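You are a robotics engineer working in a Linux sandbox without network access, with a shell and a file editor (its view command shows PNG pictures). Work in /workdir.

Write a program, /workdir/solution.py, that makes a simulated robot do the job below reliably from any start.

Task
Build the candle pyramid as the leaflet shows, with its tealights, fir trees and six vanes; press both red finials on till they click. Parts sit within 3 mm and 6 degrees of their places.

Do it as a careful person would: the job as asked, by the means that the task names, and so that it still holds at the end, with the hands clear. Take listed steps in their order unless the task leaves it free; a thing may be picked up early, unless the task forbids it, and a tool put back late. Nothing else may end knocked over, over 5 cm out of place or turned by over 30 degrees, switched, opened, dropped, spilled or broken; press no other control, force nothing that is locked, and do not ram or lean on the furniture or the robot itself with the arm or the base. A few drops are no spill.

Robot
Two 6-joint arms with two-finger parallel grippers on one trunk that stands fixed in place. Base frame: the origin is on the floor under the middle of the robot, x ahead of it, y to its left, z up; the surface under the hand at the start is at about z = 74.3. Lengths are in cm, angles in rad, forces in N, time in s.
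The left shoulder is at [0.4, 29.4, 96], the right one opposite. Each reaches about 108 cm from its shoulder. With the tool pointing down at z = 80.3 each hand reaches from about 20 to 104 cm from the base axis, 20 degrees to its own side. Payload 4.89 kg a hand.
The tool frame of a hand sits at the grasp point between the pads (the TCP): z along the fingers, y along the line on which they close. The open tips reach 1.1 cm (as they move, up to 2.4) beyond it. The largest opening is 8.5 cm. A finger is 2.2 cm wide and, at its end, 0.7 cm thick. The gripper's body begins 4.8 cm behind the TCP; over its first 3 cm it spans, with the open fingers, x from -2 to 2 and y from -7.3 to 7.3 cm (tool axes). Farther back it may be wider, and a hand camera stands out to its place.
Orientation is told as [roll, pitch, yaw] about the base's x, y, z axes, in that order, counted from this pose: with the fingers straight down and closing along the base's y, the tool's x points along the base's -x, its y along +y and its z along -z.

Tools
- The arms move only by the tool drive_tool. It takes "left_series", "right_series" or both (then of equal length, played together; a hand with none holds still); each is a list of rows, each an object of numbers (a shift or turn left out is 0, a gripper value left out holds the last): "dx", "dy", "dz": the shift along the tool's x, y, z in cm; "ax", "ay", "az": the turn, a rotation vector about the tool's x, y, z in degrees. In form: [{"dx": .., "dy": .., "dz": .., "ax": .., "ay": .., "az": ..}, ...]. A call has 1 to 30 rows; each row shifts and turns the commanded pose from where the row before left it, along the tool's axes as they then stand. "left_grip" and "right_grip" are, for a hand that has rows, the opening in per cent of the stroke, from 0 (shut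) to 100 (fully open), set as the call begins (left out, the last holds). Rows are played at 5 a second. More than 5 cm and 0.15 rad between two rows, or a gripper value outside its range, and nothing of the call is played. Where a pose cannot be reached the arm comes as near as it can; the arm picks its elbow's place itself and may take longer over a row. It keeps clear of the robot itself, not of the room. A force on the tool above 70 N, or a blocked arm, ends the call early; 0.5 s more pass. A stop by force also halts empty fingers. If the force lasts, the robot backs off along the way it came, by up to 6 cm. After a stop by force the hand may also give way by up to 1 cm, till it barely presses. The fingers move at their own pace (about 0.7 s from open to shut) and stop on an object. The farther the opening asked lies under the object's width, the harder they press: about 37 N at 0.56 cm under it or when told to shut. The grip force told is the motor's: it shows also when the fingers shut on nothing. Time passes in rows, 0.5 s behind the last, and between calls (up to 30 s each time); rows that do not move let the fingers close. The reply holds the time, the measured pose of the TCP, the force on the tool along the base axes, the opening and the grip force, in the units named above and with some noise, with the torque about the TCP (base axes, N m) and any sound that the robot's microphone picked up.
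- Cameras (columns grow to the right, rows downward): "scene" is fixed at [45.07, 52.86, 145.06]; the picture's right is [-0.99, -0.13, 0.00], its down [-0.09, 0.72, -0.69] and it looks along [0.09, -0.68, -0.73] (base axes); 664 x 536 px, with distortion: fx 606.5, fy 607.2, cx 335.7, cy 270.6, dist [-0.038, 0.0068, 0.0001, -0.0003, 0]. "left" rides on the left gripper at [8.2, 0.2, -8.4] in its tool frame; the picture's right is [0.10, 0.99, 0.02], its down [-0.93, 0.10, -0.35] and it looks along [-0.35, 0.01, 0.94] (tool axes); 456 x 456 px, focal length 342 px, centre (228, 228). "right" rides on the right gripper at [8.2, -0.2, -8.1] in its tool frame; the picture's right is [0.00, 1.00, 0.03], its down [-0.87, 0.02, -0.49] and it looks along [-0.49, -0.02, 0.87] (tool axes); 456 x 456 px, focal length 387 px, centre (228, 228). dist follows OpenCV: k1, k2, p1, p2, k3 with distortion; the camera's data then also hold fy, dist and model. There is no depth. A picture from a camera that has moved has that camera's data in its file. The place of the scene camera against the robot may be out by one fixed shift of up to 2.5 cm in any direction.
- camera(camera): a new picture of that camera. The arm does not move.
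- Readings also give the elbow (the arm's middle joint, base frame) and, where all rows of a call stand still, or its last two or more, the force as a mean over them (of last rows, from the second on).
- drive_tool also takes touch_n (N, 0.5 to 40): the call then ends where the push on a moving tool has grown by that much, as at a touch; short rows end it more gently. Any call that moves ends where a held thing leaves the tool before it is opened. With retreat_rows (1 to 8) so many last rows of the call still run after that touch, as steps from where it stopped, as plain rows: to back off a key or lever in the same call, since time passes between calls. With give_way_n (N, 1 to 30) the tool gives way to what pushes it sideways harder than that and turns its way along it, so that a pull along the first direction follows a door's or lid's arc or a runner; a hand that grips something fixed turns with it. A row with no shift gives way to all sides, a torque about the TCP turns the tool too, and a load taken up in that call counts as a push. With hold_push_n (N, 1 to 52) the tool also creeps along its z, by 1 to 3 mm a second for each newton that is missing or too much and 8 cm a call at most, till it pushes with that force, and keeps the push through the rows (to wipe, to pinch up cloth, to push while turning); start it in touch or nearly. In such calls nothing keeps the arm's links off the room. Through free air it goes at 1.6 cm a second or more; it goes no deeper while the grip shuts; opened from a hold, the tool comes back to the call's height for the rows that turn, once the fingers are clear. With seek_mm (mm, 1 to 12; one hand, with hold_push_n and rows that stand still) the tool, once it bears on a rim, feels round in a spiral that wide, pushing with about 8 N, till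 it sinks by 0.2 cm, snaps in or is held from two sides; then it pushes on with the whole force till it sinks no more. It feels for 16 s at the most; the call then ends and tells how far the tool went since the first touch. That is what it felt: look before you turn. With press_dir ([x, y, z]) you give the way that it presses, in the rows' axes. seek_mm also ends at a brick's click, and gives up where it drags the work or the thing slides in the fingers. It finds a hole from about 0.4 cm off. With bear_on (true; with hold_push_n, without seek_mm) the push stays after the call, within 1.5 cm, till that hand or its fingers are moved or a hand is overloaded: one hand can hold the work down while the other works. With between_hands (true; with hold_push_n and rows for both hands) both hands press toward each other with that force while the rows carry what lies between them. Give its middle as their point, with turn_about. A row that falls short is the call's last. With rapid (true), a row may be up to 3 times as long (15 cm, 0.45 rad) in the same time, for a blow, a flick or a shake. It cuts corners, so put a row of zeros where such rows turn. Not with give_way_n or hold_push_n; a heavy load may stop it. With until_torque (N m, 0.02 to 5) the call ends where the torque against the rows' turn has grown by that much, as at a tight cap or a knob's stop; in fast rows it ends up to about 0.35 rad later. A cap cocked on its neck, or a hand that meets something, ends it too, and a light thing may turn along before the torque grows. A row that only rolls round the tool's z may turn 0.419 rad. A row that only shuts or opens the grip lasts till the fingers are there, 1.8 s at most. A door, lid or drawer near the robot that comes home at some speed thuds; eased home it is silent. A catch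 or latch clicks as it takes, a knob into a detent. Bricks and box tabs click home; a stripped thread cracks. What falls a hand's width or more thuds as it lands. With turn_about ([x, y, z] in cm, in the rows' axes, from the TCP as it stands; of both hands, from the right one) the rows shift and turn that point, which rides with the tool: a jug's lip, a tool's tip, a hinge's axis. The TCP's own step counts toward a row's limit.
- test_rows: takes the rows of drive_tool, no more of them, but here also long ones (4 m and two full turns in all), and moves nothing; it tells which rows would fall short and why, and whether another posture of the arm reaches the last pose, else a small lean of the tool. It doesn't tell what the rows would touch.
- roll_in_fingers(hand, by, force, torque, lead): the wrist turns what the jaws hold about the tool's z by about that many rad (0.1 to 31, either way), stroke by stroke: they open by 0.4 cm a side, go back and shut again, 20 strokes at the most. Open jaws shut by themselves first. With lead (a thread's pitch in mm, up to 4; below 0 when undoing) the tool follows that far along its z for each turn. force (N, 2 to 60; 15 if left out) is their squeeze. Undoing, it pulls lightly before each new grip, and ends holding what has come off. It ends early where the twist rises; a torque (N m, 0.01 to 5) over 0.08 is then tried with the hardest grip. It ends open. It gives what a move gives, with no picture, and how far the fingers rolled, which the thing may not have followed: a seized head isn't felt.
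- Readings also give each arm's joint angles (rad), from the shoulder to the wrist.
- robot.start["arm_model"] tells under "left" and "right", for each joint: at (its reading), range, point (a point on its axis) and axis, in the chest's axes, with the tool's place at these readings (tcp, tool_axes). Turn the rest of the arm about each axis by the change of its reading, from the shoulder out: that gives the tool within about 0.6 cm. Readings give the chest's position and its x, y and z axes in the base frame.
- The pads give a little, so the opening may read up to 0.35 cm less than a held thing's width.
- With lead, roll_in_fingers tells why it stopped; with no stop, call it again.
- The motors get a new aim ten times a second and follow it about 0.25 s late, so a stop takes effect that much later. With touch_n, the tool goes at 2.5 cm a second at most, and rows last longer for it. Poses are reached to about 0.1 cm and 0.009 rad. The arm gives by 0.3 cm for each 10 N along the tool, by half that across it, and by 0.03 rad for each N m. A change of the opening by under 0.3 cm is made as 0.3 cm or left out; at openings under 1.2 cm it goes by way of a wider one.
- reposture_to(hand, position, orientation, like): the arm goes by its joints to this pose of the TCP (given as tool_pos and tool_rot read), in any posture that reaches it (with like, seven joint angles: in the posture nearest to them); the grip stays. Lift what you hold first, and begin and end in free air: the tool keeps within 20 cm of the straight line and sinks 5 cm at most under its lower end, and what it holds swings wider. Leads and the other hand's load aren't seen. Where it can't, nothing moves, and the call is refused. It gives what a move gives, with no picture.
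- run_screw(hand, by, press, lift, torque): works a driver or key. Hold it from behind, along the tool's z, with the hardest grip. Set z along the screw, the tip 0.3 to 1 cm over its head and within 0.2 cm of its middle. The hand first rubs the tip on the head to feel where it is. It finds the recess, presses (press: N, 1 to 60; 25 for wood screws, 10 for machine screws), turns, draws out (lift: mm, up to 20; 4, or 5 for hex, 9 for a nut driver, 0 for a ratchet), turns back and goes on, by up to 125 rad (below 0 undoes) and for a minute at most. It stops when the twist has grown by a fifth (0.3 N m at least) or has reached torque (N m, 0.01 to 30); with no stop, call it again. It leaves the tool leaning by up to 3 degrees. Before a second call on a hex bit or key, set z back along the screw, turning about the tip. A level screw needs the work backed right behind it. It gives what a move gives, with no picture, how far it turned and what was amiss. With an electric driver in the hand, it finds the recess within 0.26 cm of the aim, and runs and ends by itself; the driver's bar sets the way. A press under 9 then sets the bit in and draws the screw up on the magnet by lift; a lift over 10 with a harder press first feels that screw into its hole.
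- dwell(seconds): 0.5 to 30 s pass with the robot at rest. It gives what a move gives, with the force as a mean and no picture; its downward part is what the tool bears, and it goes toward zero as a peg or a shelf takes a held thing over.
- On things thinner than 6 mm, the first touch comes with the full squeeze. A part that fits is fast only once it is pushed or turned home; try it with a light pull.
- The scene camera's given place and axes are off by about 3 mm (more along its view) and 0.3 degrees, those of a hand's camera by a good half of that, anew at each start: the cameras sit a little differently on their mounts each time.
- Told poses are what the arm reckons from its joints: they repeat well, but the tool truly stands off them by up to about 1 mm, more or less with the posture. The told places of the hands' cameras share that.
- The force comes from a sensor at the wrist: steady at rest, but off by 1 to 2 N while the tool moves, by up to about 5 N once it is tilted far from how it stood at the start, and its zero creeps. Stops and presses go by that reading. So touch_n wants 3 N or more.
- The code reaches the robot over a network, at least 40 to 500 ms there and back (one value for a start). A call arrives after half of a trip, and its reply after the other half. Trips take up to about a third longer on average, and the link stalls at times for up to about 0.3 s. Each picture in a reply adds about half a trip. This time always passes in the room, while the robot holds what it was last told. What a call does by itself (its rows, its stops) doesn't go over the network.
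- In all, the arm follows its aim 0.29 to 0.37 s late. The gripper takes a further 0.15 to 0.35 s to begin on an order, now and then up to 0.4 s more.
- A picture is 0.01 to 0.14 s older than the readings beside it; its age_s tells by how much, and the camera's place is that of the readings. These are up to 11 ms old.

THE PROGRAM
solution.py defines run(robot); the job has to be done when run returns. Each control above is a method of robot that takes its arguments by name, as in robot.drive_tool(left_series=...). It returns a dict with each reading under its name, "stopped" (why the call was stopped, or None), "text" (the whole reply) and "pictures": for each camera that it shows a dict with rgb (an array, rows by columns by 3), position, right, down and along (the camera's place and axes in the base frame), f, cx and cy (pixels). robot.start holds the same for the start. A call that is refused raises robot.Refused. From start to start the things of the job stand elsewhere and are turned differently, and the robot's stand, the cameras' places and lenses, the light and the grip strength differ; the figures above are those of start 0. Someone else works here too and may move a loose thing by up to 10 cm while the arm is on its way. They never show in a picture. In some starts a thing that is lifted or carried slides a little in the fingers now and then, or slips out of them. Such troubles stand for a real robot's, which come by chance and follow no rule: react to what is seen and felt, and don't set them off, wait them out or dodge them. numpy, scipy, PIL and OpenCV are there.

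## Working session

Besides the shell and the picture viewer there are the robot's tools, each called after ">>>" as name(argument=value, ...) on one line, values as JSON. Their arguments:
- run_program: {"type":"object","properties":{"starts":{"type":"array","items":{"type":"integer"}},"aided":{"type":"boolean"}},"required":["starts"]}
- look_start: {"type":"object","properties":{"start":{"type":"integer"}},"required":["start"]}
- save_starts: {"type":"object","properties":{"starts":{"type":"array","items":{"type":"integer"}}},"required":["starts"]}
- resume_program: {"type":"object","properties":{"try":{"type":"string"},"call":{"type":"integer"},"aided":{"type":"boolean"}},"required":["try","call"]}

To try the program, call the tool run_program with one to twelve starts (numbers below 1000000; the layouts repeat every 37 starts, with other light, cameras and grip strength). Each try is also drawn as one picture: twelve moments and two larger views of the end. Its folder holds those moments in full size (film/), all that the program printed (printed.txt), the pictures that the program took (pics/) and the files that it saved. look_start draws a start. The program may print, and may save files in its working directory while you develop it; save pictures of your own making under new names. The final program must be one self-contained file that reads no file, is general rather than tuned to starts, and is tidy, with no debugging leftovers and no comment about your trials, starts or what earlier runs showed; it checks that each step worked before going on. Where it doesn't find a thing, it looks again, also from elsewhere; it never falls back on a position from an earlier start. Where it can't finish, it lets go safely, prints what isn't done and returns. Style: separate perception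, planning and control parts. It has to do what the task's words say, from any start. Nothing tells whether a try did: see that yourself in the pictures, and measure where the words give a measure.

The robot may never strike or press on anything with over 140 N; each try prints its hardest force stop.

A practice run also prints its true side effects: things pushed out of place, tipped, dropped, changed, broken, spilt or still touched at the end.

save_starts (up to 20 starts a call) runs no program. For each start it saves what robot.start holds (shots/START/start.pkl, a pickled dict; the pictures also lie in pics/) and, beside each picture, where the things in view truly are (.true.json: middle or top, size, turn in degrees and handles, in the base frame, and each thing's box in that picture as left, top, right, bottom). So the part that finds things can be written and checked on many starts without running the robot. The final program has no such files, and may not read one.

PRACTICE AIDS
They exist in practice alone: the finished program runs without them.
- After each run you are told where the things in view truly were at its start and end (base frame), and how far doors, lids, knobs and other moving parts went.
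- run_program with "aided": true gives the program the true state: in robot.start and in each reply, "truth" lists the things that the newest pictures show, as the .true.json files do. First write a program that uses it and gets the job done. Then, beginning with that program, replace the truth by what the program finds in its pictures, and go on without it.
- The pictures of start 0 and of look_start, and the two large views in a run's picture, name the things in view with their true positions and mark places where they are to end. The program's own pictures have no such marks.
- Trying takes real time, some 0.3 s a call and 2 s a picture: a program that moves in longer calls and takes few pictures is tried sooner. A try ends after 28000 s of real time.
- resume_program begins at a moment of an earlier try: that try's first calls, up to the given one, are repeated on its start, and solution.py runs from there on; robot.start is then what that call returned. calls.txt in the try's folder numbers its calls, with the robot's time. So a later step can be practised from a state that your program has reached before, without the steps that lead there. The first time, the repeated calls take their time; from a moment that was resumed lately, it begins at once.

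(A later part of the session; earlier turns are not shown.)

```bash
cd /workdir && cat src/60_grasps.py src/55_routes.py; cat dev/wrap.py dev/build.py
```

```text
APPROACH, TURNING_COST = 4.5, 3.0


@dataclass(eq=False)
class Grasp:
    """A tool pose in a part's frame, the width between the pads, and a cost in seconds.

    Where the pads meet the part's faces at an angle, normal is that of the faces.
    """
    tool: np.ndarray
    width: float
    cost: float
    gap: float = 1.0
    normal: np.ndarray = None

    @property
    def opening(self):
        return self.width + self.gap

    @property
    def held(self):
        """The part's pose in the tool frame once the pads have squared it up."""
        normal = EY if self.normal is None else self.normal @ self.tool[:3, :3]
        return about(tip_reach(self.width) * EZ, turn_onto(normal, np.sign(normal[1]) * EY)) @ inverse(self.tool)


def pinches(tips, closing, approach, width, cost, gap=1.0, normal=None):
    """The two grasps, half a turn apart, that put the middle of the finger tips at a point."""
    origin = np.asarray(tips) - tip_reach(width) * unit(approach)
    return [Grasp(frame(origin, side * closing, approach), width, cost, gap, normal) for side in (1, -1)]


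def leaning_pinches(scale, half_width, height, costs, x=0.0, deeper=0.0, beyond=np.inf):
    """Grasps across a part's y axis, by their lean from its z axis (costs maps degrees to cost).

    The pads' lowest corner is at the given height, and they reach no more than so far beyond
    the axis, which leaves room for the ground under a lying part.
    """
    grasps = []
    for degrees, cost in costs.items():
        sine, cosine, side = np.sin(abs(degrees) * DEG), np.cos(degrees * DEG), -1 if degrees < 0 else 1
        corner = np.interp(abs(degrees), (0, 15, 30, 60, 90), (-1.1, -0.6, -0.3, 0.3, 0.8)) + deeper * sine
        corner = min(corner, scale * beyond - 2.2 * cosine)
        tips = [scale * x + side * (corner + 1.1 * cosine), 0, scale * height + 1.1 * sine]
        grasps += pinches(tips, EY, [side * sine, 0, -cosine], 2 * scale * half_width, cost)
    return grasps


def blade_pinches(scale, x, y, degrees, depth, cost, twist=0, gap=1.0):
    """Grasps on a blade's faces, from the given direction in its plane, past a point by depth."""
    blade = BLADE @ shift(x, y, 0) @ turn(EX * twist * DEG)
    approach = -blade[:3, :3] @ heading(degrees * DEG)
    return pinches(scale * blade[:3, 3] + depth * approach, blade[:3, 2], approach, 0.24 * scale, cost, gap, BLADE[:3, 2])


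def vane_pickups(vane):
    """Grasps that lift a vane as it lies and leave the end of its blade to the other hand."""
    scale, grasps = vane.scale, []
    for edge, lean, twist in itertools.product((1, -1), (0, 20, -20), (0, 12, -12, 24, -24)):
        grasps += blade_pinches(scale, 2.5, edge * 0.6, edge * (90 + lean), 0.55, 1 + abs(twist) / 8 + abs(lean) / 20,
                                twist, 0.9 + abs(twist) / 50)
    for end, lean, twist, depth in itertools.product((1, -1), (0, 20, -20), (0, 15, -15), (0.6, 0.2)):
        block = shift(scale * np.array([0.15, 0, 0.9])) @ turn(EX * twist * DEG) @ turn(EY * lean * DEG)
        grasps += pinches(apply(block, [-1.1, 0, -end * depth]), block[:3, 1], -end * block[:3, 2], 1.1 * scale,
                          2.4 - 4 * depth + abs(twist) / 8 + abs(lean) / 20, 1.1 + abs(twist) / 50, EY)
    down = -unit(vane.pose[2, :3] * [0, 1, 1])
    if abs(down[1]) > 0.9:
        across = cross(EX, down)
        corners = scale * np.vstack(vane.shape.hulls[:2])
        ends = (corners @ across).min(), (corners @ across).max()
        tips = np.mean(ends) * across + ((corners @ down).max() - 0.15) * down
        grasps += pinches(tips, across, -vane.pose[2, :3], ends[1] - ends[0], 4.5, normal=EZ)
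    return grasps


@lru_cache(maxsize=None)
def grasps_of(kind, scale):
    """The grasps with which a part can be put into the pyramid."""
    lean = lambda *sizes, **options: leaning_pinches(scale, *sizes, **options)
    if kind == "tealight":
        return lean(1.85, 0.72, {0: 0, 15: 2, 30: 5})
    if kind == "turntable":
        return (lean(0.666, 5.5, {40: 0.5, 55: 0, 70: 1, 90: 3}, deeper=0.8)
                + lean(0.285, 17.2, {0: 3, 20: 3, 40: 4}, deeper=0.8))
    if kind == "tree":
        return lean(1.147, 1.15, {25: 0.5, 35: 0, 45: 0.3, 55: 1}) + lean(1.147, 1.0, {55: 4, 65: 3, 75: 3, 85: 4}, beyond=1.0)
    if kind == "post":
        return (lean(0.958, 11.7, {0: 0, 15: 0.3, 30: 0.6, 45: 1}) + lean(0.862, 7.5, {45: 1.5, 60: 1.5}, deeper=0.5)
                + lean(0.862, 7.5, {60: 3, 75: 3, 90: 4}, beyond=0.8))
    if kind == "crossbar":
        return [grasp for x, cost in ((3.5, 0), (5, 0.5), (6.5, 2), (2.5, 1.5))
                for grasp in lean(1.237, 0.1, {k: cost + abs(k) / 15 for k in (0, 20, -20, 40, -40)}, x=x)]
    if kind == "finial":
        return lean(0.92, 0.12, {0: 0, 30: 4, 50: 3, 60: 1, 70: 0, 80: 0.3, 90: 1, 100: 3}, beyond=0.75)
    if kind == "hub":
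        return lean(0.844, 1.6, {0: 0, 15: 0.5, 30: 1, 45: 2})
    return [grasp for degrees in (-20, 0, 20, 40, 60)
            for grasp in blade_pinches(scale, 6.1, 0, degrees, 1.1, abs(degrees - 10) / 20) if grasp.tool[2, 0] > 0]


def symmetries(kind):
    """The turns about its z axis that leave a part as it is."""
    return np.array([turn(EZ * angle * DEG) for angle in range(0, 360, {"vane": 360, "crossbar": 180}.get(kind, 15))])


def working_costs(hand, tools, opening, lift, scene, without=()):
    """The cost of working at each tool pose, backing off from it and lifting; inf if it can't be."""
    kinematics = hand.kinematics
    stages = np.array([tools, tools @ shift(0, 0, -1.5), tools @ shift(0, 0, -APPROACH), shift(0, 0, lift) @ tools])
    slack = kinematics.slack(stages).reshape(len(stages), -1).min(0)
    costs, reached = np.full(len(tools), np.inf), slack > 0.06
    if reached.any():
        centres, radii = kinematics.spheres(stages[:, reached], opening)
        room, floor = (clearances(bodies, centres, radii, 1.0).reshape(len(stages), reached.sum(), -1).min((0, 2))
                       for bodies in (scene.things(*without), scene.furniture()))
        _, pitch, roll, spin, _, _ = kinematics.solve(tools[reached]).T
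        posture = 0.3 * spin ** 2 + roll ** 2 + 2 * np.maximum(pitch, 0) + 15 * np.maximum(0.35 - slack[reached], 0)
        elbow_room = sphere_gaps(centres[:reached.sum(), radii > 3], radii[radii > 3], *hand.neighbour).min(1)
        costs[reached] = np.where((room > 0.03) & (floor > 0.03) & (elbow_room > 6), posture + 8 * (1 - room) ** 3, np.inf)
    return costs


def lift_of(kind):
    """How far above its seat a part is brought in."""
    return {"crossbar": 8.6}.get(kind, JOINTS[kind][2] + 1.2)


def best_placing(hand, kind, tool, width, scene, shunned=()):
    """The best way to put a part on a free seat with a grasp: cost, seat, tool pose, turn of the carrier."""
    seats, options = scene.free_seats(kind), []
    carrier, step = seats[0].carrier, {"tree": 45, "vane": 15}.get(kind, 360)
    home = carrier.pose
    for angle in wrap(np.arange(0, 360, step) * DEG):
        if options and min(option[0] for option in options) < TURNING_COST + abs(angle):
            continue
        scene.move(carrier, home @ turn(EZ * angle))
        tools = np.vstack([seat.pose @ symmetries(kind) @ tool for seat in seats])
        costs = working_costs(hand, tools, width + 0.9, lift_of(kind), scene) + shunning(tools, shunned)
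        best = costs.argmin()
        options.append((costs[best] + bool(angle) * (TURNING_COST + abs(angle)),
                        seats[best * len(seats) // len(tools)], tools[best], angle))
    scene.move(carrier, home)
    return min(options, key=lambda option: option[0])




@dataclass
class Pickup:
    cost: float
    part: Body
    hand: Hand
    grasp: Grasp
    tool: np.ndarray


def plan_pickup(parts, kind, hands, scene, shunned):
    """The best way to take up one of the parts, keeping off tool poses that failed before."""
    scale, options = scene.base.scale, []
    afterwards = lru_cache(maxsize=None)(lambda hand, grasp: best_placing(hand, kind, grasp.tool, grasp.width, scene)[0])
    for part, hand in itertools.product(parts, hands):
        for grasp in vane_pickups(part) if kind == "vane" else grasps_of(kind, scale):
            tools = part.pose @ symmetries(kind) @ grasp.tool
            tools = tools[tools[:, 2, 2] < (-0.5 if kind == "vane" else 0.1)]
            if len(tools):
                costs = grasp.cost + working_costs(hand, tools, grasp.opening, 4, scene, [part])
                costs += shunning(tools, shunned) + 0.04 * abs(tools[:, 1, 3] - hand.rest[1, 3])
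                costs += (0 if kind == "vane" else 6) * abs(tools[:, 2, 1])
                if np.isfinite(costs.min()):
                    cost = costs.min() + (0 if kind == "vane" else afterwards(hand, grasp))
                    options.append(Pickup(cost, part, hand, grasp, tools[costs.argmin()]))
    best = min(options, key=lambda option: option.cost, default=None)
    if best is None or not np.isfinite(best.cost):
        raise Setback(f"no way to take up a {kind}")
    return best


def shunning(tools, shunned):
    """An extra cost for tool poses like those that failed before."""
    return sum(4 * np.exp(-norm((tools - pose)[:, :3, 3]) / 6 - ((tools - pose)[:, :3, :3] ** 2).sum((1, 2)))
               for pose in shunned)


def plan_handover(giver, taker, scene, shunned):
    """Where the giver shows its vane, and the grasp with which the taker gets it there."""
    vane, options = giver.load, []
    places = [(x, y, scene.base.pose[2, 3] + z) for x in (32, 42, 52, 62) for y in (-28, -14, 0, 14) for z in (18, 36)]
    angles = DEG * np.array(list(itertools.product(range(-80, 21, 20), range(-60, 61, 20), range(-150, 151, 30))))
    swings = taker.kinematics.solve([tool_pose(place, np.zeros(3)) for place in places])[:, 0]
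    takes = taker.kinematics.poses(np.array([[*place, swing, *turns] for place, swing in zip(places, swings)
                                             for turns in angles]))
    takes = takes[np.minimum(*map(taker.kinematics.slack, (takes, takes @ shift(0, 0, -APPROACH)))) > 0.3]
    for grasp in grasps_of("vane", vane.scale):
        gives = takes @ inverse(vane.pose @ grasp.tool)
        costs = (grasp.cost + best_placing(taker, "vane", grasp.tool, grasp.width, scene)[0] + shunning(gives, shunned)
                 + giver.kinematics.travel(giver.pose, gives) + taker.kinematics.travel(taker.pose, takes))
        costs[np.minimum(*map(giver.kinematics.slack, (gives, gives @ shift(0, 0, -APPROACH)))) < 0.15] = np.inf
        own, others = hand_spheres(1.5), hand_spheres(round(giver.opening + 1, 1))
        between = sphere_gaps(apply(vane.pose @ grasp.tool, own[:, :3]), own[:, 3], others[:, :3], others[:, 3])
        if (between > np.where(own[:, 3] > 1, 2.0, 0.5)).all():
            options += zip(costs, gives, takes, itertools.repeat(grasp))
    obstacles = scene.obstacles()

    def acceptable(k):
        _, give, take, _ = options[k]
        arms = [hand.spheres([pose, pose @ shift(0, 0, -APPROACH)], 2.0) for hand, pose in ((giver, give), (taker, take))]
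        return ((sphere_gaps(*arms[0], *arms[1])[:, arms[0][1] > 3] > 3).all()
                and all(clearances(obstacles, *arm, 5.0).min() > 4 for arm in arms))

    best = cheapest(np.array([option[0] for option in options]), acceptable, 1500)
    if best is None:
        raise Setback("no place to hand the vane over")
    return options[best][1], options[best][3]


def plan_turning(hand, rotor, angle, scene):
    """A grasp on a rotor's axis and the tool poses that turn it by the angle, or by a part of it."""
    radius, height = {"hub": (0.844, 3.05), "turntable": (0.285, 17.5)}[rotor.kind]
    for stroke in (angle, angle / 2, angle / 3):
        arc = np.array([turn(EZ * part) for part in np.linspace(0, stroke, int(abs(stroke) / 0.1) + 2)])
        options = []
        for grasp in leaning_pinches(rotor.scale, radius, height, {0: 0, 20: 2, 35: 4}):
            tools = rotor.pose @ symmetries(rotor.kind)[:, None] @ arc @ grasp.tool
            costs = sum(working_costs(hand, tools[:, k], grasp.opening, 0, scene, scene.riders(rotor))
                        for k in (0, len(arc) // 2, -1))
            costs[hand.kinematics.slack(tools).reshape(len(tools), -1).min(1) < 0.05] = np.inf
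            options.append((grasp.cost + costs.min(), grasp, tools[costs.argmin()]))
        cost, grasp, tools = min(options, key=lambda option: option[0])
        if np.isfinite(cost):
            return grasp, tools
    raise Setback(f"no way to turn the {rotor.kind}")


def aligned(kind, pose, seat_pose):
    """The pose in which a part sits on its seat, with the least turn from how it is now."""
    if kind in ("vane", "crossbar"):
        return max(seat_pose @ symmetries(kind), key=lambda option: dot(option[:3, 0], pose[:3, 0]))
    goal = turn_onto(pose[:3, 2], seat_pose[:3, 2]) @ pose
    goal[:3, 3] = seat_pose[:3, 3]
    return goal

class Hand:
    """What is known of one arm: its readings, its camera's mount and the part that it holds."""

    def __init__(self, side, start):
        self.side, self.kinematics, self.load = side, Kinematics(side, start), None
        self.read(start)
        self.told_mount = inverse(self.pose) @ told_pose(start["pictures"][side])
        self.aim, self.correction = self.pose, np.eye(4)
        self.rest, other = self.kinematics.rest, Kinematics(SIDES[side == "left"], start)
        self.neighbour = other.spheres(other.rest, 8.5)

    def read(self, reply):
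        self.pose = tool_pose(reply[f"{self.side}_tool_pos"], reply[f"{self.side}_tool_rot"])
        self.opening = float(np.clip(reply[f"{self.side}_gripper_width"], 0, 8.5))
        self.force = np.array(reply[f"{self.side}_contact_force"], float)
        self.squeeze = reply[f"{self.side}_grip_force"]

    @property
    def mount(self):
        return self.told_mount @ self.correction

    @property
    def grips(self):
        return self.squeeze > 1.2

    def unload(self):
        """Gives up the held part, at its pose in the room."""
        part, self.load = self.load, None
        return Body(part.shape, self.pose @ part.pose, part.scale)

    def fingers(self):
        return Body(finger_shape(round(self.opening, 1)), self.pose)

    def spheres(self, poses=None, opening=None):
        """Spheres that fill the arm and what it holds."""
        poses = np.reshape(self.pose if poses is None else poses, (-1, 4, 4))
        centres, radii = self.kinematics.spheres(poses, self.opening if opening is None else opening)
        if self.load is None:
            return centres, radii
        skin = self.load.shape.skin[:, :3]
        points = self.load.point(skin[::len(skin) // 70 + 1])
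        return np.hstack([centres, carried(poses, points)]), np.r_[radii, np.zeros(len(points))]


def cheapest(costs, acceptable, limit=400):
    """The index of the cheapest finite cost that passes the test, or None."""
    order = np.argsort(costs)[:limit]
    return next((k for k in order if np.isfinite(costs[k]) and acceptable(k)), None)


def detours(hand, goal):
    """Waypoint lists from the hand's pose to the goal, the shortest first."""
    start = hand.pose

    def exits(pose, height):
        rise = max(height - pose[2, 3], 0)
        homeward = unit((hand.rest - pose)[:3, 3] * [1, 1, 0])
        return [shift(rise * EZ + aside) @ pose
                for aside in (0, -7 * pose[:3, 2], (3 + 0.3 * rise) * homeward, 18 * homeward, -12 * EX)]

    heights = min(start[2, 3], goal[2, 3]) + np.array([4, 9, 15, 22, 30, 38])
    ways = [[start, first, *middle, last, goal] for height in heights[heights < hand.rest[2, 3] + 16]
            for first, last in itertools.product(exits(start, height), exits(goal, height))
            for middle in ([], [shift(0, 0, height - hand.rest[2, 3]) @ hand.rest])]
    return [[start, goal]] + sorted(ways, key=lambda way: norm(np.diff(way, axis=0)[:, :3, 3]).sum())


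def free_routes(hand, goal, obstacles, crowd, opening):
    """Routes to the goal that keep clear of the obstacles and of the crowd (spheres).

    Near its ends a route may be as close to things as the ends are.
    """
    def gaps_at(centres):
        return np.minimum(clearances(obstacles, centres, radii), sphere_gaps(centres, radii, *crowd) - 1)

    least_slack = min(hand.kinematics.slack(hand.pose)[0] - 0.02, 0)
    ends, radii = hand.spheres([hand.pose, goal], opening)
    end_gaps = gaps_at(ends)
    if sphere_gaps(ends[1], radii, *crowd)[radii > 3].min() < 2:
        return
    for margin, waypoints in itertools.product((1.8, 0.6), detours(hand, goal)):
        poses = hand.kinematics.route(waypoints)
        if hand.kinematics.slack(poses).min() < least_slack:
            continue
        rows = hand.spheres(np.vstack([hand.pose[None], poses]), opening)[0]
        for centres in (rows[1::3], rows, (rows[:-1] + 2 * rows[1:]) / 3, (2 * rows[:-1] + rows[1:]) / 3):
            allowed = [gaps - 0.15 + 0.15 * np.maximum(norm(centres - end) - 2, 0) for end, gaps in zip(ends, end_gaps)]
            if (gaps_at(centres) < np.minimum(np.minimum(*allowed), margin)).any():
                break
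        else:
            yield poses


def vantages(hand, target, distance, penalty, obstacles, crowd, sees=None):
    """Free tool poses that aim the hand's camera at the target, the best first.

    penalty(directions, angles) rates the directions from the target to the camera and the
    wrist's angles, in seconds; sees(eye) may reject a place whose view is blocked.
    """
    kinematics = hand.kinematics
    swing = kinematics.solve(tool_pose(target, np.zeros(3)))[0, 0]
    grid = np.array(list(itertools.product(range(-80, 41, 10), range(-45, 46, 15), range(-150, 151, 30),
                                           (1.0, 1.2, 1.5))))
    angles, stretch = grid[:, :3] * DEG, grid[:, 3]
    poses = kinematics.poses(np.c_[np.zeros((len(grid), 3)), np.full(len(grid), swing), angles])
    cameras = poses @ hand.mount
    directions = -unit(cameras[:, :3, 2] - 0.12 * cameras[:, :3, 1])
    eyes = target + directions * distance * stretch[:, None]
    poses[:, :3, 3] = eyes - cameras[:, :3, 3]
    centres, radii = hand.spheres(poses)
    arms = [(each[:, sizes > 3], sizes[sizes > 3]) for each, sizes in ((centres, radii), crowd)]
    crossing = 2 - sphere_gaps(arms[0][0] * [1, 1, 0], arms[0][1], arms[1][0] * [1, 1, 0], arms[1][1]).min(1)
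    costs = penalty(directions, angles) + kinematics.travel(hand.pose, poses) + 8 * (stretch - 1) + crossing.clip(0)
    costs[(kinematics.slack(poses) < 0.12) | (sphere_gaps(*arms[0], *arms[1]).min(1) < 6)] = np.inf
    for k in np.argsort(costs):
        if (np.isfinite(costs[k]) and sphere_gaps(centres[k], radii, *crowd).min() > 4
                and clearances(obstacles, centres[k], radii).min() > 2.5 and (sees is None or sees(eyes[k]))):
            yield poses[k]
            costs[directions @ directions[k] > 0.96] = np.inf


# ---- dev wrapper
import pickle,io,base64,time,traceback,builtins
np.set_printoptions(suppress=True,precision=2,linewidth=200)
_REG={'base':BASE,'trunk':TRUNK,**SHAPES,**{f'b{i}':s for i,s in enumerate(BOARD)},**{f'k{i}':s for i,s in enumerate(KEEP_OUT)},**{f'u{i}':s for i,s in enumerate(UNSURVEYED)}}
_INV={id(s):k for k,s in _REG.items()}
class _Robot:
    def __init__(s,r): s.r=r; s.start=r.start; s.Refused=r.Refused; s.n=0; s.t=0; s.ids={}; s.keep=[]
    def __getattr__(s,name):
        def f(**k):
            s.n+=1; rep=getattr(s.r,name)(**k); s.t=rep.get('time_s',s.t)
            for c,p in rep.get('pictures',{}).items(): s.ids[id(p['rgb'])]=f'{s.n+1:03d}_{c}'
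            extra=[l for l in rep['text'].split('\n') if l and not l.startswith(('left_','right_','chest','time_s','left joints','right joints'))]
            if name=='drive_tool' or 'fall short' in rep['text']: print(s.n,s.t,{a:(len(b) if 'series' in a else b) for a,b in k.items()},extra,{a:b for a,b in rep.items() if a not in s.start and 'allow' not in a and 'mean' not in a},file=_F['raw'],flush=True)
            return rep
        return f
class _P(pickle.Pickler):
    def persistent_id(s,o):
        if isinstance(o,_Robot): return ('robot',)
        if isinstance(o,type) and globals().get(o.__name__) is o and o is not Rotation: return ('cls',o.__name__)
        if isinstance(o,Shape):
            if id(o) in _INV: return ('shape',_INV[id(o)])
            if o.solids[0].paint==BLACK: return ('finger',round(2*float(o.solids[0].top[:,1].min()),1))
        if isinstance(o,View): return ('view',_F['robot'].ids.get(id(o.rgb)),{k:v for k,v in vars(o).items() if k not in('rgb','paints','channels','chroma')})
class _U(pickle.Unpickler):
    folder=None
    def persistent_load(s,p):
        if p[0]=='robot': return _F.get('robot')
        if p[0]=='cls': return globals()[p[1]]
        if p[0]=='shape': return _REG[p[1]]
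        if p[0]=='finger': return finger_shape(p[1])
        v=View.__new__(View); v.__dict__.update(p[2]); v.paints={}; v.name=p[1]
        if s.folder: v.rgb=cv2.imread(_picfile(s.folder,p[1]))[...,::-1].copy()
        return v
_F={}
def _txt(a):
    if isinstance(a,(bool,np.bool_,str,int,dict)) or a is None: return str(a)
    if isinstance(a,(float,np.floating)): return f'{a:.2f}'
    if isinstance(a,np.ndarray): return '['+' '.join(f'{x:.2f}' for x in a.ravel())+']' if a.size<10 else ''
    if isinstance(a,(list,tuple)) and not any(isinstance(x,(View,Body)) or isinstance(x,tuple) and isinstance(x[0],Body) for x in a): return ' '.join(map(_txt,a))
    return ''
def NOTE(*a):
    if 'log' not in _F: return
    r=_F['robot']; pos=_F['pkl'].tell(); _P(_F['pkl']).dump(a); _F['pkl'].flush()
    builtins.print(pos,r.n,round(r.t),' '.join(filter(None,map(_txt,a))),file=_F['log'],flush=True)
    if a[0]=='state' and _STOP and len(a[1].scene.built())>=_STOP: raise KeyboardInterrupt
def print(*a,**k):
    if 'file' not in k: NOTE('PRINT',*a)
    if 'file' in k or not str(a[0]).startswith('Trying'): builtins.print(*a,**k)
_run=run
def run(robot):
    _F.update(robot=_Robot(robot),log=open('log.txt','w'),pkl=open('log.pkl','wb'),raw=open('raw.txt','w'))
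    if _STATE:
        b=_U(io.BytesIO(base64.b64decode(_STATE))).load()[1]
        Builder.__init__=lambda s,r: s.__dict__.update(b.__dict__); Builder.survey=lambda s:None
    try: _run(_F['robot'])
    except KeyboardInterrupt: pass
    except Exception: print(traceback.format_exc()[-900:])
    NOTE('end',time.process_time())
"""build.py [final] [stop=N] [resume=runfolder:k]  (k = index of 'state' line)"""
import glob,sys,base64,re
src=''.join(open(f).read() for f in sorted(glob.glob('/workdir/src/*.py'))); A=dict((a.split('=')+[1])[:2] for a in sys.argv[1:])
src=re.sub(r'\n{4,}','\n\n\n',src)
if 'final' in A: src=''.join(l for l in src.splitlines(True) if not l.lstrip().startswith('NOTE('))
else:
    state=''
    if 'resume' in A:
        d,k=A['resume'].split(':'); L=[l.split() for l in open(f'/workdir/runs/{d}/log.txt') if re.match(r'\d+ \d+ \d+ ',l)]; i=[j for j,l in enumerate(L) if l[3]=='state'][int(k)]
        state=base64.b64encode(open(f'/workdir/runs/{d}/log.pkl','rb').read()[int(L[i][0]):int(L[i+1][0])]).decode(); print('resume at call',L[i][1])
    src+=open('/workdir/dev/wrap.py').read()+f'_STOP={A.get("stop",0)}\n_STATE="{state}"\n'
open('/workdir/solution.py','w').write(src)
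```

>>> resume_program(try="013_start1", call=275)

```text
start 1: the program ran to its end; ended at 1252 s after 410 calls; force stops 0; side effects: none; picture: runs/014_start1/film.png
truly, at the start (base frame, cm): red tealight middle [53.6, 3.9, 75.2], turned 7.0 degrees; red tealight middle [56.4, 0.0, 75.2], turned 98.0 degrees; red tealight middle [54.0, -6.0, 75.2], turned -88.0 degrees; red tealight middle [52.9, -15.8, 75.2], turned 50.0 degrees; turntable with spindle middle [72.5, 14.9, 84.3], turned -93.0 degrees; green fir tree middle [60.5, 10.3, 77.4], turned -165.0 degrees; green fir tree middle [51.9, 9.1, 77.4], turned 48.0 degrees; green fir tree middle [62.4, 33.6, 77.4], turned -126.0 degrees; turned post middle [72.9, 23.3, 82.1], turned -93.0 degrees; turned post middle [73.2, 29.0, 82.1], turned -93.0 degrees; brown crossbar middle [47.6, -5.0, 75.7], turned 92.0 degrees; slotted vane hub middle [69.5, -31.2, 76.3], turned 114.0 degrees; wooden vane middle [43.5, -21.8, 75.0], turned 97.0 degrees; wooden vane middle [46.6, -34.5, 75.4], turned 11.0 degrees; wooden vane middle [56.2, -24.6, 75.7], turned -158.0 degrees; wooden vane middle [44.4, -47.6, 74.8], turned -155.0 degrees
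truly, at the end (base frame, cm): red tealight middle [62.4, -10.6, 77.1], turned -35.0 degrees; red tealight middle [63.1, 1.0, 77.1], turned 43.0 degrees; red tealight middle [72.1, -11.2, 77.1], turned -120.0 degrees; red tealight middle [72.7, 0.4, 77.1], turned 79.0 degrees; turntable with spindle middle [67.6, -5.1, 85.2], turned -110.0 degrees; green fir tree middle [69.6, -3.4, 80.0], turned 40.0 degrees; green fir tree middle [65.1, -4.1, 80.0], turned -156.0 degrees; turned post middle [68.1, 4.3, 82.5], turned -127.0 degrees; brown crossbar middle [67.6, -5.1, 88.5], turned 87.0 degrees; slotted vane hub middle [69.5, -31.2, 76.3], turned 114.0 degrees; wooden vane middle [43.5, -21.8, 75.0], turned 97.0 degrees; wooden vane middle [46.6, -34.5, 75.4], turned 11.0 degrees; wooden vane middle [56.0, -24.3, 75.4], turned -160.0 degrees; wooden vane middle [44.4, -47.6, 74.8], turned -155.0 degrees; wooden vane middle [62.8, -24.6, 76.1], turned -93.0 degrees; wooden vane middle [53.2, -44.4, 74.6], turned 35.0 degrees
Stopped: no way to take up a finial.
```

```bash
cd /workdir && cat dev/lg.sh; dev/lg.sh 014_start1 | cut -c1-190 | head -120
```

```text
#!/bin/sh
# lg.sh folder [from-line] [count] : compact log
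grep -vE '^[0-9]+ [0-9]+ [0-9]+ (there|checked$|miss|state|crossbar|hub|turntable|post|tealight|tree|finial|vane)' /workdir/runs/$1/log.txt | sed -E 's/([^0-9])0\.([0-9])/\1.\2/g; s/-\.00/0/g; s/([ [])\.00/\10/g' | tail -n +${2:-1} | head -${3:-80} | cut -c1-170
16183 6 524 inspected tree .55 .10 .12
23614 6 524 pickup tree left 5.34 2.23 35.10 [59.89 9.90 78.24]
32392 12 541 gripped False 2.23 2.21 45.30 [0 -1.20 -1.70]
32626 14 543 refit tree .52 [0 .02 -.06] [-.23 .05 .17]
39299 24 564 refit tree .51 [-.06 -.04 -.02] [.05 -.21 .14] turntable .68 [.02 0 -.01] [-.05 .04 2.44]
48403 26 569 felt False 1.17 .03 [0 1.30 2.70]
48635 30 573 refit tree .55 [-.03 -.05 0] [.28 .12 -.07] turntable .68 [.02 -.01 .01] [.02 .04 5.44]
56548 30 573 placed tree .55 [.07 -.16 .01] .16
73289 36 585 inspected post .46 .89 .16
80723 36 585 pickup post left .94 1.86 .16 [73.28 28.89 88.40]
89679 42 601 gripped False 1.86 1.87 47.20 [.50 -.20 .40]
89913 44 603 refit post .46 [-.01 .05 -.06] [.06 .16 .02]
96589 54 621 refit post .55 [-.01 .04 .04] [.03 -.16 -1.74] base .60 [-.04 -.03 -.02] [.06 .02 0]
105696 56 628 felt False 1.67 -.02 [0 -.30 2.60]
105928 60 631 refit post .56 [-.02 -.01 .02] [-.16 0 -7.27] base .60 [.01 0 .01] [.01 -.01 -.02]
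113742 60 631 placed post .56 [-.02 .01 -.02] .06
130673 66 643 inspected post .54 .74 .09
138107 66 643 pickup post left 1.16 1.86 .09 [72.93 23.32 88.41]
147095 72 657 gripped False 1.86 1.85 47.00 [.70 -.20 .10]
147329 74 659 refit post .45 [-.01 .01 -.03] [-.10 .30 0]
154005 84 678 refit post .54 [-.01 .06 .09] [.05 -.27 -1.01] base .56 [-.04 .01 .01] [-.01 -.10 .04]
163263 87 685 felt False 1.57 -.01 [.80 -.60 1.70]
163495 91 689 refit post .56 [-.02 -.04 -.02] [-.04 .25 -2.10] base .55 [.04 -.02 .01] [-.01 .04 -.08]
171306 91 689 placed post .56 [-.03 -.02 -.05] .07
188275 97 699 inspected crossbar .69 .25 .38
195714 97 699 pickup crossbar right 2.77 2.41 .38 [47.53 -1.64 77.63]
204765 103 715 gripped False 2.41 2.44 46.50 [.10 -.60 .70]
204999 104 717 stopped stopped in row 6 (right hand): the held thing left the tool; the comma 1.43 0
205115 104 717 PRINT Trying again: a crossbar slipped out of the fingers.
205385 117 735 collected {}
215700 125 750 inspected crossbar .67 .12 .61
223161 125 750 pickup crossbar left 2.91 2.41 .61 [47.51 -1.68 77.75]
232210 131 765 gripped False 2.41 2.44 46.30 [.40 -.30 0]
232444 133 768 refit crossbar .63 [.05 -.05 -.05] [-.24 .18 .11]
239123 143 785 refit crossbar .59 [.05 -.01 -.07] [.97 -.34 .03] turntable .71 [.04 .03 -.06] [.09 -.03 .36]
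248200 145 793 felt False 2.31 -.11 [.20 -.30 -.40]
248432 154 812 refit crossbar .53 [-.02 .03 -.01] [-.13 .03 -.16] post .49 [.02 0 -.03] [-.03 .12 6.02]
257687 157 818 felt False .72 -.04 [.40 0 0]
257919 165 828 refit crossbar .61 [.03 .01 .01] [-.27 -.12 -.01] post .53 [0 .04 -.07] [.11 .06 8.47]
266993 167 833 felt False .87 -.12 [0 .10 -.30]
267225 169 837 felt False .41 .03 [.30 .30 2.60]
267457 173 841 refit crossbar .55 [0 -.02 -.02] [-.49 .05 0] base .67 [-.01 .04 -.05] [.05 .05 .08]
275268 173 841 placed crossbar .55 [.01 .06 -.04] .57
292400 179 852 inspected finial .49 1.49 92.36
299834 179 852 pickup finial left 6.68 1.79 22.94 [52.33 18.02 77.25]
309053 185 866 gripped True 1.79 1.77 30.50 [.20 .40 1.20]
309287 187 868 refit finial .47 [-.08 .06 -.02] [1.23 .30 .10]
315963 197 886 refit finial .49 [.11 .02 .01] [-.19 .48 -.10] post .60 [-.01 -.04 .12] [-.12 -.04 .47]
325212 200 894 felt False 1.34 0 [-2.30 .20 -.80]
325444 201 898 pressed -1.18 [-1.20 2.30 50.10] 0
325661 205 901 refit finial .04 [.02 -.09 .16] [-4.23 .72 -2.73] post .20 [-.42 -.12 .08] [.73 -.31 -3.89]
333547 205 901 placed finial .04 [-.03 -.01 -.17] 3.63
333789 205 901 PRINT Trying again: the finial does not sit in its place.
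334056 216 917 collected {'finial': 1}
344153 222 928 inspected finial .48 1.77 92.09
351377 222 928 pickup finial left 3.83 1.79 22.18 [48.07 21.25 77.27]
360046 228 941 gripped False 1.79 1.77 32.80 [1.70 -1.40 2.90]
360280 230 943 refit finial .36 [-.15 .04 -.09] [.74 .57 .01]
366746 242 967 refit finial .46 [.11 .03 .01] [-.47 -.02 -.30] post .53 [.03 -.13 .14] [-.18 -.05 -3.92]
375420 250 978 refit finial .45 [.06 -.04 .02] [.58 -.02 -.01] post .49 [-.02 .01 .01] [.06 .13 -.02]
384456 253 985 felt True 1.26 .10 [-1.40 .90 -.50]
384688 254 989 pressed -1.22 [-1.20 .80 49.70] 0
384905 258 992 refit finial .09 [-.28 .04 -.11] [1.55 -3.88 .55] post .28 [-.58 -.02 -.16] [.71 -.25 -3.34]
392578 258 992 placed finial .09 [.02 -.01 -.20] 3.00
392820 258 992 PRINT Trying again: the finial does not sit in its place.
392896 259 995 stopped stopped in row 3 (left hand): the held thing left the tool; the comman 2.65 .10
393211 272 1016 collected {'finial': 2}
403300 318 1094 collected {'finial': 2}
422728 318 1094 PRINT Trying again: no way to take up a finial.
422993 364 1172 collected {'finial': 2}
442421 364 1172 PRINT Trying again: no way to take up a finial.
442686 410 1251 collected {'finial': 2}
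462114 410 1251 PRINT Stopped: no way to take up a finial.
462175 410 1251 end 36.80
```

View /workdir/runs/014_start1/film.png

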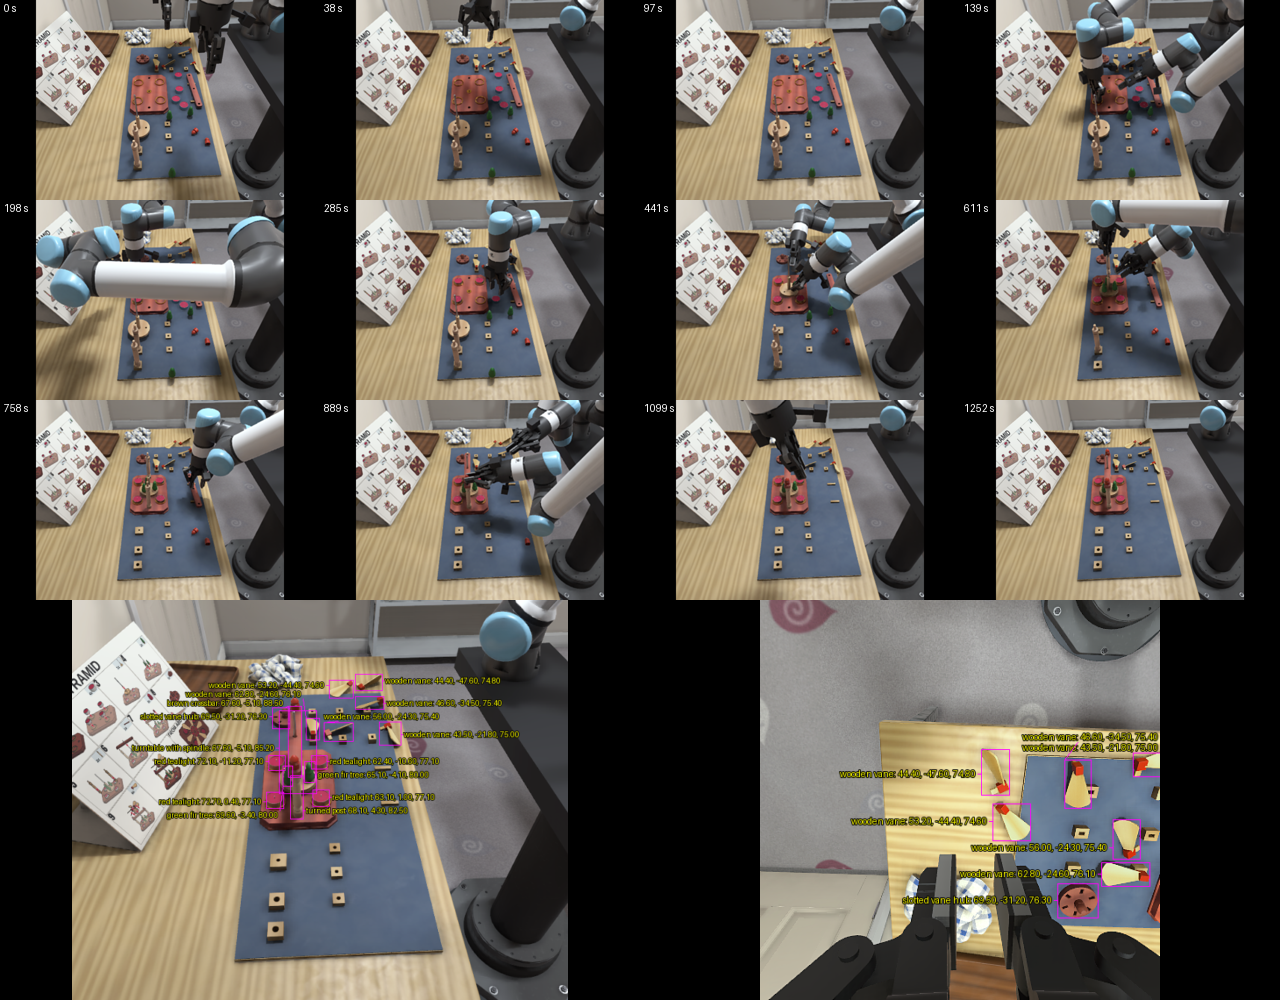

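```bash
cd /workdir && grep -E '^(200|201|202|203|253|254|255|256|259|104) ' runs/014_start1/raw.txt | cut -c1-600; cat dev/show.py; cd dev && OMP_NUM_THREADS=1 python show.py 014_start1 315963,325661,384905 5 300 4 0
```

```text
104 716.8 {'right_series': 6} ['stopped in row 6 (right hand): the held thing left the tool; the commanded pose is now the measured one'] {'stopped in row 6 (right hand)': 'the held thing left the tool; the commanded pose is now the measured one'}
200 893.5 {'left_series': 12, 'touch_n': 4} ['heard: snap'] {'heard': 'snap'}
201 897.6 {'left_series': 15, 'hold_push_n': 50, 'press_dir': [0.944164135003726, 0.01809447719860148, 0.32897823038550017]} [] {}
202 899.2 {'left_series': 1, 'left_grip': 31.41176470588235} [] {}
203 901.1 {'left_series': 4} [] {}
253 984.9 {'left_series': 11, 'touch_n': 4} ["stopped in row 11 (left hand): the force on the tool changed by as much as was asked; the commanded pose now lies on the row's line, as far along as the tool got"] {'stopped in row 11 (left hand)': "the force on the tool changed by as much as was asked; the commanded pose now lies on the row's line, as far along as the tool got"}
254 988.9 {'left_series': 15, 'hold_push_n': 50, 'press_dir': [0.9427523565820216, 0.014981991836955543, 0.33315692110421985]} ['heard: snap'] {'heard': 'snap'}
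255 990.6 {'left_series': 1, 'left_grip': 30.823529411764707} [] {}
256 992.5 {'left_series': 4} ['heard: pop, pop'] {'heard': 'pop, pop'}
259 995.4 {'left_series': 3} ['stopped in row 3 (left hand): the held thing left the tool; the commanded pose is now the measured one'] {'stopped in row 3 (left hand)': 'the held thing left the tool; the commanded pose is now the measured one'}
"""show.py folder pos[,pos..] [half] [size] [cols] [raw] [focus x,y,z]"""
from D import *
a=sys.argv[1:]+[None]*6
T=[t for p in a[1].split(',') for t in tiles(entry(a[0],int(p)),float(a[2] or 4),int(a[3] or 300),a[5]=='1',a[6] and np.array(a[6].split(','),float))]
mont(T,int(a[4] or min(len(T),3)))
```

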